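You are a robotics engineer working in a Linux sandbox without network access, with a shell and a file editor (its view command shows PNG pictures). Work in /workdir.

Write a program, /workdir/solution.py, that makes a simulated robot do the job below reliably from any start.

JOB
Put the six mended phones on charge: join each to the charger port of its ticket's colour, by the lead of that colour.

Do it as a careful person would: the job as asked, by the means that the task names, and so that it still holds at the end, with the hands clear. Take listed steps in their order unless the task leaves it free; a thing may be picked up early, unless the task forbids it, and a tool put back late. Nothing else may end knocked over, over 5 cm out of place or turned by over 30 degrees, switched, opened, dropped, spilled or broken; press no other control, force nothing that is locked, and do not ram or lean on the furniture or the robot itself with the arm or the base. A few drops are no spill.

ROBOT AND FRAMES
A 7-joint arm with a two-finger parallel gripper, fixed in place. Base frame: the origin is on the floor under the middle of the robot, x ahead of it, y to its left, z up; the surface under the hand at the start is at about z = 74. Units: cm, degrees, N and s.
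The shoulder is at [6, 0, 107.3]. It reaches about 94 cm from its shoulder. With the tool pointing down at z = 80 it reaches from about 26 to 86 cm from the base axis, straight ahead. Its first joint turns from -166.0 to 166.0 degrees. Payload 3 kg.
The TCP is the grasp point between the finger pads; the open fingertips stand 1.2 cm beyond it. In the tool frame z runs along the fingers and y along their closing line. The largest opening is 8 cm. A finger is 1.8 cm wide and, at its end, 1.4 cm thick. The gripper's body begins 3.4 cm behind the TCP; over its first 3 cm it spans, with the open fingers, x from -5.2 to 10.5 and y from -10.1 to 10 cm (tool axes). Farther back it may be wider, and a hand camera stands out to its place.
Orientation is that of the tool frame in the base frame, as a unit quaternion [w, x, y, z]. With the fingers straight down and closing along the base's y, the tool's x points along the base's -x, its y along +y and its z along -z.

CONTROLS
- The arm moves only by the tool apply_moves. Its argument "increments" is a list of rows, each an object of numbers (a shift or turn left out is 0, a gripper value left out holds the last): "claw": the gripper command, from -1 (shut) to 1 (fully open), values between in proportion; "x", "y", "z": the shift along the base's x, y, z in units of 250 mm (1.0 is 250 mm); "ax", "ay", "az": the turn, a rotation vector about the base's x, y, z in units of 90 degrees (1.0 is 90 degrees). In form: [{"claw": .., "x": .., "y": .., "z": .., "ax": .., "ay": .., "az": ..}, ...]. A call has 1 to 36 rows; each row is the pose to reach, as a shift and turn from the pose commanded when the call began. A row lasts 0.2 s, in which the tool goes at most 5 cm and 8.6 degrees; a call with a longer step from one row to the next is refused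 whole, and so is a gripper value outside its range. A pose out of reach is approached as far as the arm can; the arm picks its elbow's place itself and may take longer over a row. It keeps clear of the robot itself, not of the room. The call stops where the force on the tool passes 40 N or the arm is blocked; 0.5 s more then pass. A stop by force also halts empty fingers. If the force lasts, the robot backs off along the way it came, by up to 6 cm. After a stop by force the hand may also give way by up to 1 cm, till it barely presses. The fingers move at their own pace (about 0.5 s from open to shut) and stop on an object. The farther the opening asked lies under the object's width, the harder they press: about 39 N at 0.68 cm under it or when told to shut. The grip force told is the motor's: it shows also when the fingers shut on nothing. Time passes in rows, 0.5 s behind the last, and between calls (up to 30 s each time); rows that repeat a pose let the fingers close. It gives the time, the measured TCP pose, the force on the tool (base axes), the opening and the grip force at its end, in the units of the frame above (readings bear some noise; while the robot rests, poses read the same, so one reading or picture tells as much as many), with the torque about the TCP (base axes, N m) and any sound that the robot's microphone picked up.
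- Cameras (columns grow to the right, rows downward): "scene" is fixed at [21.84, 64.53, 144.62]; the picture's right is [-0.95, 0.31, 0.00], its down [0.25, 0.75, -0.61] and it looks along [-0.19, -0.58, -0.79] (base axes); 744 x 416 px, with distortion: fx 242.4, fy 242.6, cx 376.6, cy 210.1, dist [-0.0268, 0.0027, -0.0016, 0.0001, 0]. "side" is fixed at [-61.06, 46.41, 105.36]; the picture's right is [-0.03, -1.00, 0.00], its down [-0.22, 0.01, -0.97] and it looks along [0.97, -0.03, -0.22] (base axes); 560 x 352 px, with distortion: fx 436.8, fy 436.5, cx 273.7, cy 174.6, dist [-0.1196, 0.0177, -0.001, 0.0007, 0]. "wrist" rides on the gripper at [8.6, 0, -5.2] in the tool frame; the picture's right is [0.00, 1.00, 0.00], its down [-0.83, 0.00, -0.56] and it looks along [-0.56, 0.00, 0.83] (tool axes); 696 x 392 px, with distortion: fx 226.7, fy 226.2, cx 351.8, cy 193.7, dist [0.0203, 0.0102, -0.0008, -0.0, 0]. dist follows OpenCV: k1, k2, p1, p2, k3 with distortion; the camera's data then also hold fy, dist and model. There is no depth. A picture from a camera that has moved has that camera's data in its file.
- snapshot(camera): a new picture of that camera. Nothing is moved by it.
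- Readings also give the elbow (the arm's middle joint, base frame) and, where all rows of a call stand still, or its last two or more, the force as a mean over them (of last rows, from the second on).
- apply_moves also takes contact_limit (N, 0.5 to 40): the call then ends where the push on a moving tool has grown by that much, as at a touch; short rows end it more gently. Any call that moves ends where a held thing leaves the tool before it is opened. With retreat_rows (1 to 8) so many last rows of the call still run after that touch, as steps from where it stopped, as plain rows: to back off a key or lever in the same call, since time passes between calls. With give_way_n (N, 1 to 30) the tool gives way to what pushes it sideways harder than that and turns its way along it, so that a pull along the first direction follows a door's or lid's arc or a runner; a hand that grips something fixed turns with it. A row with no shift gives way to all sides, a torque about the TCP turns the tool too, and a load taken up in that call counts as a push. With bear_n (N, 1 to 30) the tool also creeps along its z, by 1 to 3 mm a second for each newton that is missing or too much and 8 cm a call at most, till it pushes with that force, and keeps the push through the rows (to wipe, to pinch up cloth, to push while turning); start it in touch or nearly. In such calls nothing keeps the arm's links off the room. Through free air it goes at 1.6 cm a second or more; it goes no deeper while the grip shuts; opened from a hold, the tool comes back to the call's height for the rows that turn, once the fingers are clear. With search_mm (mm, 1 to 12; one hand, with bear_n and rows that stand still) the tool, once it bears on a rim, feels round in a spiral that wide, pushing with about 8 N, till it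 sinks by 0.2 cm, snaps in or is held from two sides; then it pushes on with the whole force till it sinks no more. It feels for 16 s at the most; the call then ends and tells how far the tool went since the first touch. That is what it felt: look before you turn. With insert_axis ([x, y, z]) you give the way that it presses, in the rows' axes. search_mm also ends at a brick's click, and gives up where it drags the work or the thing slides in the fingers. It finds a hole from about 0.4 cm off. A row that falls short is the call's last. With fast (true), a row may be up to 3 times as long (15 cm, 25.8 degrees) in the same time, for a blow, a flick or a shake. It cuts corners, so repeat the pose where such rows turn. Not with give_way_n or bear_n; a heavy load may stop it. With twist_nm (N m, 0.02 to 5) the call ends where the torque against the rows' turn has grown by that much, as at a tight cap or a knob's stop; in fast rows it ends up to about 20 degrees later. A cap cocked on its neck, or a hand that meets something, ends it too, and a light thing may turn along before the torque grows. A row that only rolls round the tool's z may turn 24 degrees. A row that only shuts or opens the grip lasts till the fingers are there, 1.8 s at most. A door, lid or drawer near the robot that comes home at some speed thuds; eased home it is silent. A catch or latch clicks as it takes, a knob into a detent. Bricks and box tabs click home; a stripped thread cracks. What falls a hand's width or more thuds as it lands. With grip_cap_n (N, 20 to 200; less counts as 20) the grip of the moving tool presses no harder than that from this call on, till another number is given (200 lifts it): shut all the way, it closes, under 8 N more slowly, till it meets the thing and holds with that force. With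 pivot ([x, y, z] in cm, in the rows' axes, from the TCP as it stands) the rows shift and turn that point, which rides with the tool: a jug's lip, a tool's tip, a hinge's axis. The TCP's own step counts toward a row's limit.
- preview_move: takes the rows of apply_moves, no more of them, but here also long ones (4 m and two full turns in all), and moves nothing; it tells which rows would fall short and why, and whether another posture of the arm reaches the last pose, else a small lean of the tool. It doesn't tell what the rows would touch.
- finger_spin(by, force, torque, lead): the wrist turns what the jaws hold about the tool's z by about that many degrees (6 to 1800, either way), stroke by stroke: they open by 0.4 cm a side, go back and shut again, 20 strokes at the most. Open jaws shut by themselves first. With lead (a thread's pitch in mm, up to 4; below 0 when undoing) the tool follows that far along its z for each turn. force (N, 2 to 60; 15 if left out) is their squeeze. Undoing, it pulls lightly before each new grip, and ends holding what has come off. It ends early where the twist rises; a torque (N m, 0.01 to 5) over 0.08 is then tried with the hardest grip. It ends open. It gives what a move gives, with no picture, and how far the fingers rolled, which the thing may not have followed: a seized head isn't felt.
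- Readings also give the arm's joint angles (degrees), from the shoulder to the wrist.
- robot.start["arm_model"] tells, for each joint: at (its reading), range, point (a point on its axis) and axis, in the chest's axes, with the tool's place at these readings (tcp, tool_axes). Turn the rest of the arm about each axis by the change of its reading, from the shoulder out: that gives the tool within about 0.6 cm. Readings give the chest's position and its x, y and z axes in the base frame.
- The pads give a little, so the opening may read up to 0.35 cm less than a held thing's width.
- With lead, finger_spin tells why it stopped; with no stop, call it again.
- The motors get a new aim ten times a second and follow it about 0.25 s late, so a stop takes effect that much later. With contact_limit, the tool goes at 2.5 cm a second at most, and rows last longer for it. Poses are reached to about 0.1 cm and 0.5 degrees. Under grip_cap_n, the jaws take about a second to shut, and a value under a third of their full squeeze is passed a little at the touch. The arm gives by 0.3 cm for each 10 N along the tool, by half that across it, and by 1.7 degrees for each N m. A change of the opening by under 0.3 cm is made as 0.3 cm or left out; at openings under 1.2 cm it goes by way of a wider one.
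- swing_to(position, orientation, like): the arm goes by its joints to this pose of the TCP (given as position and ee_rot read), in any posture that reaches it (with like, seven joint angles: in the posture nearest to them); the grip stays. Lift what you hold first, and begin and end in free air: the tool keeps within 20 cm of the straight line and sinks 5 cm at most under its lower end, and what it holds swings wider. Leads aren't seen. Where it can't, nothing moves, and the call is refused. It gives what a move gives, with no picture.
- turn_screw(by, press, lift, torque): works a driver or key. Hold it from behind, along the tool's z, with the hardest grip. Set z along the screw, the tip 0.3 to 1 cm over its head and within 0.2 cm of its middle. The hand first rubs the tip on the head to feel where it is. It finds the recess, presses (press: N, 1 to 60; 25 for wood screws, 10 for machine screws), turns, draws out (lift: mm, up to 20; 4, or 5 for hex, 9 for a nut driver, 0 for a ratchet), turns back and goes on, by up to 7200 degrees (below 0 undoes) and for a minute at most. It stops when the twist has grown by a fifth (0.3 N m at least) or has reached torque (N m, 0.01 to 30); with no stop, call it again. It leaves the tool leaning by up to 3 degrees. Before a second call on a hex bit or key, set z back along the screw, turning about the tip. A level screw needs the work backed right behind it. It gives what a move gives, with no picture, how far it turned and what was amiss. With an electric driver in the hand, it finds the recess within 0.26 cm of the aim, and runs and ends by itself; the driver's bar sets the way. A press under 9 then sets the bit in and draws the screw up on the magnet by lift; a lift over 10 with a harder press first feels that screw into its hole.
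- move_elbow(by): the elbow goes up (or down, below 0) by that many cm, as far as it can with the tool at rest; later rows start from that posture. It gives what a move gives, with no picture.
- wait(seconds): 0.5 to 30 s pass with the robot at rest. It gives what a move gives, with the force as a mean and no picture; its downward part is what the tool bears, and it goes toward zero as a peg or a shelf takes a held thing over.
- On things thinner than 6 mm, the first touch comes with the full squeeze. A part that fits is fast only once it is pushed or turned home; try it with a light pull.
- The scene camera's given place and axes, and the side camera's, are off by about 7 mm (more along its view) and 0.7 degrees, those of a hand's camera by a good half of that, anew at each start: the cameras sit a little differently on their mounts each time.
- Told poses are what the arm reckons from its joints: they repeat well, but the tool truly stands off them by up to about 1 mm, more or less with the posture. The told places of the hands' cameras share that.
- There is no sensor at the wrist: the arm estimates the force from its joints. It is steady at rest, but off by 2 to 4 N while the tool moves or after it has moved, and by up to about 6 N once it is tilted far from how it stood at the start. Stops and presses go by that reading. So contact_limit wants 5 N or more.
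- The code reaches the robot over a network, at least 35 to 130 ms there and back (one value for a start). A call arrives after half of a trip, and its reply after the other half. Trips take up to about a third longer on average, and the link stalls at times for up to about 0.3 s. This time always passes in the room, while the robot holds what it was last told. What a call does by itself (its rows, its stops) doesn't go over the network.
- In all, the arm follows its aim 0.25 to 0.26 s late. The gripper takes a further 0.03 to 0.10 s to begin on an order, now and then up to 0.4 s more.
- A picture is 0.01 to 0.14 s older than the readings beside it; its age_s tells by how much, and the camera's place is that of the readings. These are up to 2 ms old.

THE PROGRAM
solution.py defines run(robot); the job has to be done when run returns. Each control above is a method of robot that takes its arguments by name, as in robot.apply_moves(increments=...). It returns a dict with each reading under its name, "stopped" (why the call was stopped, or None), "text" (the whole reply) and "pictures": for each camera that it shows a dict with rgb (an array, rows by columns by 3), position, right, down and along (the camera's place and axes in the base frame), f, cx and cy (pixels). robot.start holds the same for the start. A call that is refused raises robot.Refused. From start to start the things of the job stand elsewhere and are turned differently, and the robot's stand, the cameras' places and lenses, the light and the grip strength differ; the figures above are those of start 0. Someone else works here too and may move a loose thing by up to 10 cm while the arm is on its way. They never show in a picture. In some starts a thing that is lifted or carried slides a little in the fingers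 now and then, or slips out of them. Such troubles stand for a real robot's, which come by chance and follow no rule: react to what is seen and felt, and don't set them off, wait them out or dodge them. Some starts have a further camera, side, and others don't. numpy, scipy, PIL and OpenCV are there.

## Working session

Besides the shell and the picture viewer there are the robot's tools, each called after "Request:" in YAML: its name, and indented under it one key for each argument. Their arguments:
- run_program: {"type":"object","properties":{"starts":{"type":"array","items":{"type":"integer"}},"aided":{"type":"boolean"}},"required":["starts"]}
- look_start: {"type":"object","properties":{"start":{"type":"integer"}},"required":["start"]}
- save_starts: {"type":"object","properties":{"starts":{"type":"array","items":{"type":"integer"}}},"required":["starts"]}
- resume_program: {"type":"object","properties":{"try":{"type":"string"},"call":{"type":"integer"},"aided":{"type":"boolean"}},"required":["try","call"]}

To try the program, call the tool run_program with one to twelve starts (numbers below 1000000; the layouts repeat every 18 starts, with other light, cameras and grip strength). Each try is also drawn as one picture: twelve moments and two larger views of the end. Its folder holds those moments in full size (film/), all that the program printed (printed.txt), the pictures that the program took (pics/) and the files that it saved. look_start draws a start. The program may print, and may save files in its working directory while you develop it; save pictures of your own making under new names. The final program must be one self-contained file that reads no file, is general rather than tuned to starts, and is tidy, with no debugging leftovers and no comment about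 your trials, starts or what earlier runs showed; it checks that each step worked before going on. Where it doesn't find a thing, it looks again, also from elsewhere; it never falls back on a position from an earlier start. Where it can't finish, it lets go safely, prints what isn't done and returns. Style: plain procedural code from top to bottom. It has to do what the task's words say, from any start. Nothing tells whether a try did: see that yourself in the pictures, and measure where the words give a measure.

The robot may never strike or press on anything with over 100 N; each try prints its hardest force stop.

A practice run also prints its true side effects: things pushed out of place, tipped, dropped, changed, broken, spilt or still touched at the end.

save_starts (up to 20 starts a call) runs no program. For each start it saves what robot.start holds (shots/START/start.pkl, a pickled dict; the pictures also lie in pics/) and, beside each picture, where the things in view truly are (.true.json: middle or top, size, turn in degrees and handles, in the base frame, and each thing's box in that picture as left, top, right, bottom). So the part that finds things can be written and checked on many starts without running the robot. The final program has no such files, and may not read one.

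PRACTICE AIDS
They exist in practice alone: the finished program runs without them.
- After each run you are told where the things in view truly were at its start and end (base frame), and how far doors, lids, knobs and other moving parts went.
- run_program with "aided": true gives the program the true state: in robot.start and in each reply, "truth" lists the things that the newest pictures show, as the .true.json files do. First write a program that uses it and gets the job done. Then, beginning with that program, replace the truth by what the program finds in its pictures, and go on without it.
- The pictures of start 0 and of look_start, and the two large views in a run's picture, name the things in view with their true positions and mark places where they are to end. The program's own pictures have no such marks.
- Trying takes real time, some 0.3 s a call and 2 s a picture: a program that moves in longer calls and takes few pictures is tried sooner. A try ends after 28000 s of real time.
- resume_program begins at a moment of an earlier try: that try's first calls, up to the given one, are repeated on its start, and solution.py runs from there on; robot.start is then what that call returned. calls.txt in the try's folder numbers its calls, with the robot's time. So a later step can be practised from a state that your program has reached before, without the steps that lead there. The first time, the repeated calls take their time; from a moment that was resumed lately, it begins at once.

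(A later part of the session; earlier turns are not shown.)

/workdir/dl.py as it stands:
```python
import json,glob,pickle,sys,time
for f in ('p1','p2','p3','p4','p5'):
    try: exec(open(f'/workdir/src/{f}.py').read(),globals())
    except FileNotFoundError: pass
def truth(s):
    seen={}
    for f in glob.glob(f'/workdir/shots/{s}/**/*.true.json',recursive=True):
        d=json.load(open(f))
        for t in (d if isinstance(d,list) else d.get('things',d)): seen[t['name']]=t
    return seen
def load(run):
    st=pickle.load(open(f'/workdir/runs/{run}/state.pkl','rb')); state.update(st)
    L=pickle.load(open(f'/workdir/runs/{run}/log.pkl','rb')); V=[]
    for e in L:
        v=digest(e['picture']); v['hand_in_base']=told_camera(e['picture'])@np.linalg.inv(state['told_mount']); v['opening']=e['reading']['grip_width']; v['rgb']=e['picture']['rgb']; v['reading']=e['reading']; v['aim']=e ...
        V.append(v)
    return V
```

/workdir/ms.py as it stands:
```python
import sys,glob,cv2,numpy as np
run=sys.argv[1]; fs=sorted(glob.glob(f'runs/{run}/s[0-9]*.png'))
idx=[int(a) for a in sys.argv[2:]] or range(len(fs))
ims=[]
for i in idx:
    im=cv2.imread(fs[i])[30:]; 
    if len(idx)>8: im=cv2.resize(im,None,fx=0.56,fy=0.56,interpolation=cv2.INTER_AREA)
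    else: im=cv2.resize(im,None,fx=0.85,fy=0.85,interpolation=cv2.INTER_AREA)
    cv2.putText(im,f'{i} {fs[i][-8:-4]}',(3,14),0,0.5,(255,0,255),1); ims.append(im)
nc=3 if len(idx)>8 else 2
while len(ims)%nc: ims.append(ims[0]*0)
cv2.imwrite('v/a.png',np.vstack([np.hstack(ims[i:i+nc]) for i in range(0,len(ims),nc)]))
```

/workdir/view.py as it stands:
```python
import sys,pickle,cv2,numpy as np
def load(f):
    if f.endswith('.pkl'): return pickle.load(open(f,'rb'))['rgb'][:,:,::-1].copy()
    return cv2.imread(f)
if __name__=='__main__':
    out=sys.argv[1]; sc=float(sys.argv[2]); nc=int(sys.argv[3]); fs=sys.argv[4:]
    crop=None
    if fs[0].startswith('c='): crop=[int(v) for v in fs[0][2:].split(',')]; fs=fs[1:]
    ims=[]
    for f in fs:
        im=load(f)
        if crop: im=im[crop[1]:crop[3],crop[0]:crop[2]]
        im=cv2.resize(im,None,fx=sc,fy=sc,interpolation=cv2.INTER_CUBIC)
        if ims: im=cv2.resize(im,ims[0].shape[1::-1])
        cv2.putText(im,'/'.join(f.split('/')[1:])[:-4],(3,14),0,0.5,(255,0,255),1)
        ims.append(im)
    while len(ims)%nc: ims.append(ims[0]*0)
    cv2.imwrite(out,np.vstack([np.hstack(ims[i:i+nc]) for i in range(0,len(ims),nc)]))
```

View /workdir/v/a.png

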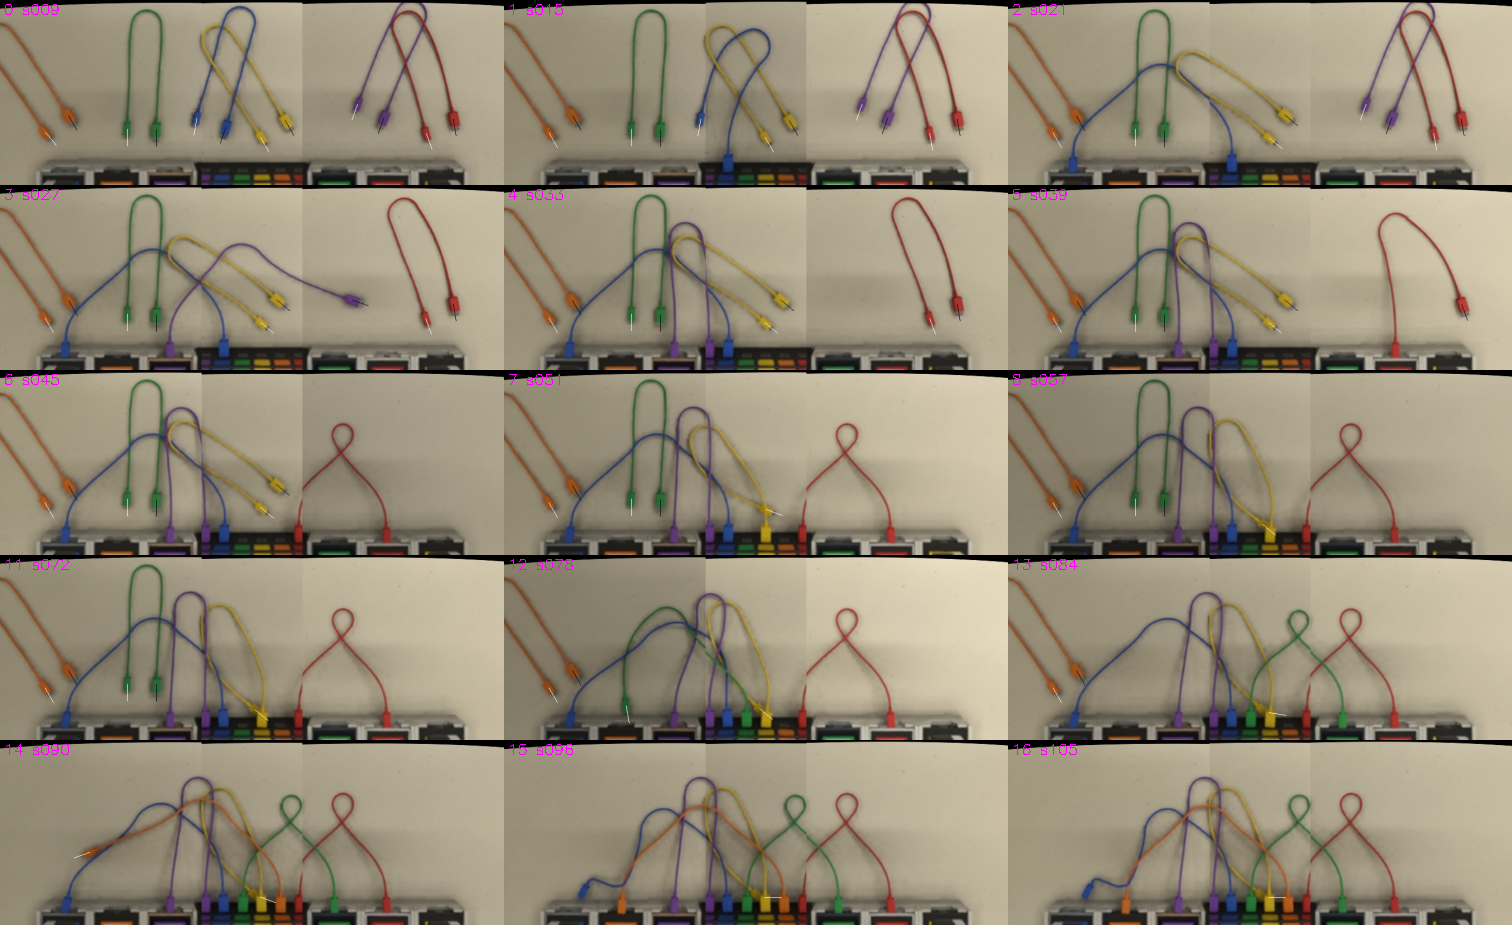

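```bash
cd /workdir && cat runs/008_start2/printed.txt | tail -5 | cut -c1-600; ls runs/008_start2 | grep -v -E '^[wos][0-9]'; ls runs/008_start2/film runs/008_start2/pics | head -30; ls shots shots/0 shots/0/pics; tail -5 runs/008_start2/calls.txt | cut -c1-300; for s in 3 4 5; do python lg.py 008_start$s | cut -c1-200; done
```

```text
home 11 turns 23
calls.txt
film
film.png
log.txt
pics
printed.txt
solution.py
runs/008_start2/film:
00_0s.png
01_40s.png
02_63s.png
03_115s.png
04_179s.png
05_257s.png
06_336s.png
07_473s.png
08_648s.png
09_864s.png
10_961s.png
11_1103s.png

runs/008_start2/pics:
000_scene.json
000_scene.png
000_side.json
000_side.png
000_wrist.json
000_wrist.png
002_wrist.json
002_wrist.png
005_wrist.json
005_wrist.png
007_wrist.json
007_wrist.png
010_wrist.json
010_wrist.png
013_wrist.json
shots:
0
1
10
11
12
13
14
15
16
17
2
3
4
5
6
7
8
9

shots/0:
pics
start.pkl

shots/0/pics:
000_scene.json
000_scene.png
000_scene.true.json
000_side.json
000_side.png
000_side.true.json
000_wrist.json
000_wrist.png
000_wrist.true.json
773 1100.3 s apply_moves
774 1100.4 s snapshot
775 1100.6 s preview_move
776 1102.5 s apply_moves
777 1102.6 s snapshot
== 008_start3
0 Wblue / 12 [-6.9 -0.1 0.4] [-30 0 0] w11 |OK 15N gap-0.07
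1 Sblue / 11 [-5.5 -8 0.3] [-10 0 0] w17 |OK 9N gap-0.1
2 Wyellow / 10 [-8.4 11.1 0.4] [-10 0 0] w23 |OK 11N gap0.09
3 Syellow / 9 [-4.3 4.3 0.3] [30 0 0] w29 |STOP[-3.43 4.95 0.48]
4 Syellow / 9 [-4.3 4.3 0.3] [30 0 0] w34 |OK 9N gap-0.07
5 Wgreen / 8 [-13.4 -14.9 0.4] [20 0 0] w40 |P2.02 e3.0 h-0.16 |OK 14N gap0.04
6 Sgreen / 7 [-9.9 -20.1 0.3] [-40 0 0] w46 |P1.66 e-2.0 h-0.85 |STOP[-6.22 13.37 8.93] |H dx0.04 dz0.01 p0 r0 s0.37 c0.0 g1.15 w |OK 11N gap-0.1
7 Sorange / 6 [-7 -29.3 0.3] [10 0 0] w52 |OK 10N gap-0.12
8 Worange / 5 [-5.8 -23.3 0.4] [-20 0 0] w58 |STOP[-2.31 4.75 2.71] |FAIL 26N gap0.84 |FAIL 27N gap0.88 |H dx0.00 dz-0.01 p-0 r-0 s0.48 c0.0 g1.51 w |OK 10N gap-0.05
9 Spurple / 4 [-7.9 16.4 0.3] [0 0 0] w66 |P1.49 e0.75 h-0.26 |STOP[-6.56 -0.67 8.9] |OK 8N gap0.04
10 Wpurple / 3 [-5.6 22.6 0.4] [50 0 0] w72 |P6.2 e-5.0 h-0.75 |H dx0.62 dz0.14 p-7 r-1 s0.2 c0.0 g1.51 w |put down [-11 -9.6 0]
11 Wpurple / 3 [-8.3 -12.8 0.4] [-70 0 0] w78 |I z0.64 p8 r-1 s0.83 |P1.64 e2.75 h-0.16 |STOP[-7.73 -15.37 0.51]
12 Wpurple / 3 [-8.3 -12.7 0.4] [-70 0 0] w83 |P4.75 e4.0 h-0.16 |STOP[-7.13 -16.45 0.5]
13 Wpurple / 3 [-8.4 -12.8 0.4] [-70 0 0] w88 |I z0.59 p5 r1 s0.9 |P4.87 e4.25 h-0.16 |STOP[-7.04 -16.8 0.46] |H dx-0.22 dz0.01 p-1 r0 s0.25 c0.0 g1.51 w |put down [-19.4 -7.8 0]
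14 Sred / 3 [-7.4 16.5 0.3] [80 0 0] w94 |OK 9N gap-0.05
15 Wred / 2 [-12.5 21.5 0.4] [50 0 0] w100 |OK 12N gap0.03
16 Wpurple / 1 [-17.1 -8.6 0.4] [-60 0 0] w106 |I z0.65 p-0 r16 s0.66 |P0.81 e-0.5 h-0.16 |G1.68 |H dx-0.26 dz0.00 p0 r2 s0.34 c0.0 g1.68 w |put down [-14.6 -19.4 0] |STOP[-13.36 -17.73 7.44]
17 Wpurple / 1 [-14.1 -15.4 0.4] [-50 0 0] w112 |I z0.61 p1 r7 s0.89 |G1.65 |H dx0.17 dz0.00 p-0 r3 s0.44 c0.0 g1.65 w |put down [-18.8 0.2 0]
18 Wpurple / 1 [-21.5 -3.2 0.4] [-80 0 0] w118 |I z0.42 p2 r3 s0.33 |I z0.8 p3 r5 s0.71 |G1.57 |H dx0.20 dz0.01 p-1 r0 s0.34 c0.0 g1.54 w |put down [-8 -22 0]
19 Wpurple / 1 [-8.7 -19.1 0.4] [-20 0 0] w126 |I z-0.02 p4 r-9 s0.33 |G0.78 |H dx0.01 dz-0.01 p1 r1 s0.15 c0.0 g0.78 w |put down [-18.6 5.4 0]
20 Wpurple / 1 [-19.2 4.4 0.4] [0 0 0] w132 |I z1.26 p-12 r6 s0.66 |P3.6 e-3.25 h-0.75 |G0.84 |H dx0.00 dz0.00 p-0 r0 s0.09 c0.0 g0.84 w |put down [-16.2 -24.2 0]
21 Wpurple / 1 [-16 -20.9 0.8] [-40 0 90] w138 |I z0.83 p-0 r97 s0.91 |G0.78 |put down [-10.4 -28 0]
22 Wpurple / 1 [-11.7 -26.5 0.8] [-50 0 90] w143 |I z0.88 p0 r82 s0.86 |G0.78 |put down [-20.4 -28.8 0]
23 Wpurple / 1 [-18.8 -22.3 0.8] [-70 0 90] w148 |I z0.79 p8 r82 s0.45 |G0.84 |put down [-19.4 -31.4 0] |STOP[-19.19 -30.16 4.63]
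== 008_start4
0 Wblue / 12 [-4.4 -2.5 0.4] [-20 0 0] w10 |OK 15N gap0.08
1 Sblue / 11 [-5 -8 0.3] [-10 0 0] w16 |OK 9N gap-0.06
2 Spurple / 10 [-8.7 12.6 0.3] [30 0 0] w22 |OK 8N gap-0.06
3 Wpurple / 9 [-10.1 17.3 0.4] [50 0 0] w28 |H dx0.03 dz-0.02 p-4 r-1 s0.7 c0.0 g1.47 w |OK 13N gap-0.05
4 Sred / 8 [-16.1 25.5 0.3] [20 0 0] w34 |OK 9N gap-0.01
5 Wred / 7 [-17.4 32 0.4] [60 0 0] w40 |OK 9N gap0.14
6 Wyellow / 6 [-11 -0.4 0.4] [50 0 0] w46 |P2.61 e2.0 h-0.16 |H dx-0.62 dz0.05 p-0 r-0 s0.7 c0.0 g1.5 w |STOP!2: the force on the tool passed[-0.8 1.57 2.14] |FAIL 31N gap0.1 |FAIL 34N gap0.2 |FAIL 35
7 Wyellow / 6 [-13.2 8.9 0.4] [40 0 0] w54 |OK 17N gap-0.04
8 Syellow / 5 [-1.5 -3.2 0.3] [30 0 0] w60 |P10.19 e-3.25 h-0.85 |STOP[-3.55 -4.47 0.34]
9 Syellow / 5 [-1.6 -3.2 0.3] [30 0 0] w65 |I z0.41 p3 r-4 s0.57 |P9.19 e-3.25 h-0.85 |STOP[-3.49 -4.45 0.41]
10 Syellow / 5 [-1.4 -3.2 0.3] [30 0 0] w70 |I z0.35 p-0 r0 s0.52 |P10.34 e-3.25 h-0.85 |STOP[-3.5 -4.47 0.35]
11 Syellow / 5 [-1.6 -3.2 0.3] [30 0 0] w75 |I z0.41 p1 r-2 s0.52 |P9.5 e-3.25 h-0.85 |STOP[-3.44 -4.48 0.37]
12 Wgreen / 5 [-12.6 -16.4 0.4] [-20 0 0] w80 |P2.9 e3.75 h-0.16 |STOP[-5.23 -1.61 3.5] |FAIL 23N gap0.85 |H dx0.24 dz0.10 p-2 r2 s0.47 c0.0 g1.51 w |OK 20N gap0.08
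13 Sgreen / 4 [-1 -1.4 0.3] [10 0 0] w87 |I z0.32 p-0 r-1 s0.03 |I z0.36 p-0 r0 s0.03 |I z0.32 p-1 r-2 s0.0
14 Sgreen / 4 [-1 -1.4 0.6] [10 0 90] w96 |I z0.3 p-1 r-1 s0.0 |I z0.37 p-1 r3 s0.0 |I z0.35 p-1 r-1 s0.03
15 Sgreen / 4 [-1 -1.4 0.6] [10 0 90] w105 |I z0.39 p-2 r-0 s0.0 |I z0.33 p-1 r3 s0.0 |I z0.39 p-1 r1 s0.03
16 Sgreen / 4 [-1 -1.4 0.6] [10 0 90] w114 |I z0.31 p-1 r-2 s0.0 |I z0.39 p-1 r4 s0.0 |I z0.31 p-2 r0 s0.0
17 Sorange / 4 [-5.3 -25.4 0.3] [-40 0 0] w123 |P1.54 e2.5 h-0.26 |OK 8N gap-0.13
18 Worange / 3 [-2.5 -3 0.8] [10 0 90] w129 |I z1.48 p-1 r87 s0.22 |I z1.82 p12 r82 s0.15 |I z1.01 p-1 r87 s0.0
19 Worange / 2 [-4 -3.4 0.8] [-160 0 90] w138 |I z0.44 p5 r-1 s0.0 |I z0.46 p4 r2 s0.0 |I z0.35 p-0 r3 s0.0
20 Worange / 3 [-2.1 -2.9 0.8] [10 0 90] w147 |I z0.95 p-0 r98 s0.0 |I z1.88 p11 r89 s0.15 |I z1.57 p-1 r86 s0.21
21 Worange / 3 [-2.2 -2.9 0.8] [10 0 90] w156 |I z1.59 p1 r90 s0.17 |I z1.34 p3 r91 s0.14 |not there [{'wide': 0.32, 'slim': 0.43}, {'wide': 0.28, 'slim': 0.42},
22 Syellow / 2 [-2.4 -3.5 0.6] [20 0 90] w165 |I z0.35 p-3 r5 s0.53 |P28.66 e-3.5 h-0.85 |STOP[-4.2 -4.26 0.55]
23 Sgreen / 3 [-1 -1.7 0.3] [0 0 0] w170 |I z0.89 p2 r-1 s0.2 |I z0.49 p6 r0 s0.08 |I z0.43 p-1 r-0 s0.05
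== 008_start5
0 Wyellow / 12 [-4.5 5.3 0.4] [-20 0 0] w10 |OK 11N gap0.06
1 Syellow / 11 [-5.4 -0.3 0.3] [-10 0 0] w16 |P5.37 e2.75 h-0.26 |STOP[-2.84 -1.77 0.19]
2 Syellow / 11 [-5.4 -0.2 0.3] [-10 0 0] w21 |P2.47 e-3.75 h-0.85 |OK 9N gap0.04
3 Wgreen / 10 [-15.9 -14.5 0.4] [10 0 0] w27 |OK 15N gap0.13
4 Sgreen / 9 [-13.6 -20.1 0.3] [-50 0 0] w33 |OK 8N gap0.23
5 Wblue / 8 [-14.1 -1.1 0.4] [30 0 0] w39 |OK 12N gap0.02
6 Sblue / 7 [-3.9 -6 0.3] [20 0 0] w45 |P3.05 e-3.5 h-0.85 |G0.35
7 Sblue / 7 [-1.5 -5.6 0.3] [0 0 0] w50 |I z0.4 p-2 r-1 s0.55 |P7.66 e-5.0 h-0.85 |STOP[-4.45 -5.48 0.23]
8 Sblue / 7 [-1.5 -6 0.3] [-10 0 0] w55 |P4.64 e-4.5 h-0.85 |STOP[-4.06 -5.48 0.19]
9 Sblue / 7 [-1.5 -6.7 0.3] [-40 0 0] w60 |I z0.37 p0 r3 s0.56 |P18.05 e-4.75 h-0.85 |G0.19
10 Sred / 7 [-10.9 26.6 0.3] [-10 0 0] w65 |OK 8N gap0.07
11 Wred / 6 [-9.8 31.8 0.4] [0 0 0] w71 |OK 21N gap0.04
12 Worange / 5 [-11.1 -31.6 0.4] [10 0 0] w77 |STOP[-2.61 4.56 2.61] |FAIL 27N gap0.98 |STOP[-2.51 4.48 2.64] |FAIL 25N gap1.02 |FAIL 24N gap1.0 |put down [-13.8 -0.4 0]
13 Sorange / 5 [-11.3 -23.5 0.3] [-40 0 0] w85 |OK 8N gap0.07
14 Worange / 4 [-13.1 -0.5 0.4] [60 0 0] w91 |FAIL 27N gap0.97 |STOP[-2.68 4.65 2.64] |OK 4N gap0.06
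15 Spurple / 3 [-3.7 16.5 0.3] [30 0 0] w98 |I z0.37 p0 r1 s0.58 |P3.59 e-3.5 h-0.85 |H dx-0.06 dz-0.01 p2 r-1 s0.37 c0.0 g1.12 w |OK 7N gap0.04
16 Wpurple / 2 [-5.3 20.7 0.4] [70 0 0] w104 |P4.59 e-5.0 h-0.75 |STOP[-7.03 15.73 0.41]
17 Wpurple / 2 [-5.4 20.6 0.4] [70 0 0] w109 |P8.03 e-4.75 h-0.75 |STOP[-6.51 11.62 9.01] |H dx-0.17 dz-0.04 p-2 r-0 s0.29 c0.0 g1.5 w |put down [-9 -6.8 0] |STOP!5: the force on the tool passed[-10.7
18 Wpurple / 2 [-4.7 -9.6 0.8] [-10 0 90] w115 |I z0.58 p-8 r0 s0.34 |I z0.5 p8 r0 s0.26 |I z0.27 p5 r5 s0.29
19 Wpurple / 2 [-4.4 -8.8 0.4] [-30 0 0] w124 |I z0.45 p0 r80 s0.33 |I z1.02 p24 r1 s0.62 |I z0.26 p7 r6 s0.25
20 Sblue / 2 [-1.6 -7.6 0.3] [0 0 0] w133 |I z0.56 p0 r1 s0.37 |P12.56 e-4.75 h-0.55 |STOP[-3.92 -7.98 0.24]
21 Wpurple / 2 [-4.7 -8.6 0.4] [-10 0 0] w138 |I z1.11 p12 r6 s0.38 |P1.57 e-2.0 h-0.75 |G1.66 |H dx-0.25 dz0.02 p-2 r2 s0.25 c0.0 g1.66 w |put down [-20.6 -14.4 0]
22 Sblue / 2 [-3.7 -10.9 0.3] [-80 0 0] w144 |I z0.52 p8 r2 s0.89 |P1.92 e1.0 h-0.26 |OK 7N gap0.03
23 Wpurple / 1 [-20 -15.5 0.4] [-90 0 0] w150 |I z0.87 p15 r8 s0.83 |OK 12N gap0.2
```

```bash
cd /workdir && cat > ord.py <<'EOF'
exec(open('dl.py').read())
T=truth(0); print([ (k,v) for k,v in list(T.items())[:3]]); print(list(T))
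EOF
python ord.py | cut -c1-1500; cat td.py | head -30
```

```text
[('yellow lead', {'name': 'yellow lead', 'centre': [13.6, 55.9, 74.2], 'corners': [[23.0, 60.8, 74.4], [5.2, 56.0, 74.2], [5.9, 52.2, 74.2], [24.4, 55.8, 74.3]], 'top_z': 74.4, 'box': [356, 320, 427, 380]}), ('wide yellow plug', {'name': 'wide yellow plug', 'centre': [24.9, 61.3, 74.4], 'size': [1.6, 0.8, 4.3], 'yaw': -77.0, 'tilt': 90, 'foot_top_z': [74.0, 74.8], 'box': [351, 380, 368, 395]}), ('slim yellow plug', {'name': 'slim yellow plug', 'centre': [26.0, 56.2, 74.3], 'size': [1.2, 0.7, 3.8], 'yaw': -77.0, 'tilt': 90, 'foot_top_z': [74.0, 74.7], 'box': [342, 359, 357, 370]})]
['yellow lead', 'wide yellow plug', 'slim yellow plug', 'red lead', 'wide red plug', 'slim red plug', 'green lead', 'wide green plug', 'slim green plug', 'purple lead', 'wide purple plug', 'slim purple plug', 'orange lead', 'wide orange plug', 'slim orange plug', 'blue lead']
exec(open('dl.py').read())
for s in map(int,sys.argv[1:]):
    V=load(f'005_start{s}')[:-1][-18:]
    b=pickle.load(open(f'v/ba{s}.pkl','rb')); state['mount']=b['mount']; state['frame']=b['frame']
    T=truth(s); Fi=np.linalg.inv(state['frame']); fy=angles(state['frame'])[0]
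    t0=time.time(); out=[]
    for c in range(6):
        blobs=[]
        for v,lo,hi in ((V[5],11,48),(V[6],-13,13),(V[7],-48,-11)):
            blobs+=match_plugs(v,c,(-31,lo),(-1,hi))
        for p in assign_plugs(blobs,list(PLUGS)):
            t=T.get(f"{p['kind']} {COLOURS[c]} plug"); other=max([b[k]['score'] for b in blobs for k in b if k!=p['kind'] and np.linalg.norm(b[k]['pose'][:2,3]-p['pose'][:2,3])<1] or [0])
            P,sup=fit_plug(c,p['kind'],p['pose'],V[5:8],[.3,.3,.15,8,5,5],[3,2,2])
            e=''
            if t: e=(np.round(P[:3,3]-apply(Fi,t['centre']),2),round(wrap(2*(angles(P)[0]-(t['yaw']+90-fy)))/2,1))
            print(s,COLOURS[c],len(blobs),p['kind'],round(float(p['score']),2),round(float(other),2),angles(p['pose']).round(),angles(P).round(),e)
    print(time.time()-t0)
```

```bash
cd /workdir && python ms.py 008_start0 0 1 2 3 && cp v/a.png v/b.png && python view.py v/a.png 0.75 3 runs/008_start0/w0{17,18,19,23,24,25}.png && python -c "
import cv2,numpy as np
a=cv2.imread('v/a.png');b=cv2.imread('v/b.png');w=max(a.shape[1],b.shape[1])
cv2.imwrite('v/a.png',np.vstack([np.pad(x,((0,0),(0,w-x.shape[1]),(0,0))) for x in (b,a)]))"
```

```text
(no output)
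```

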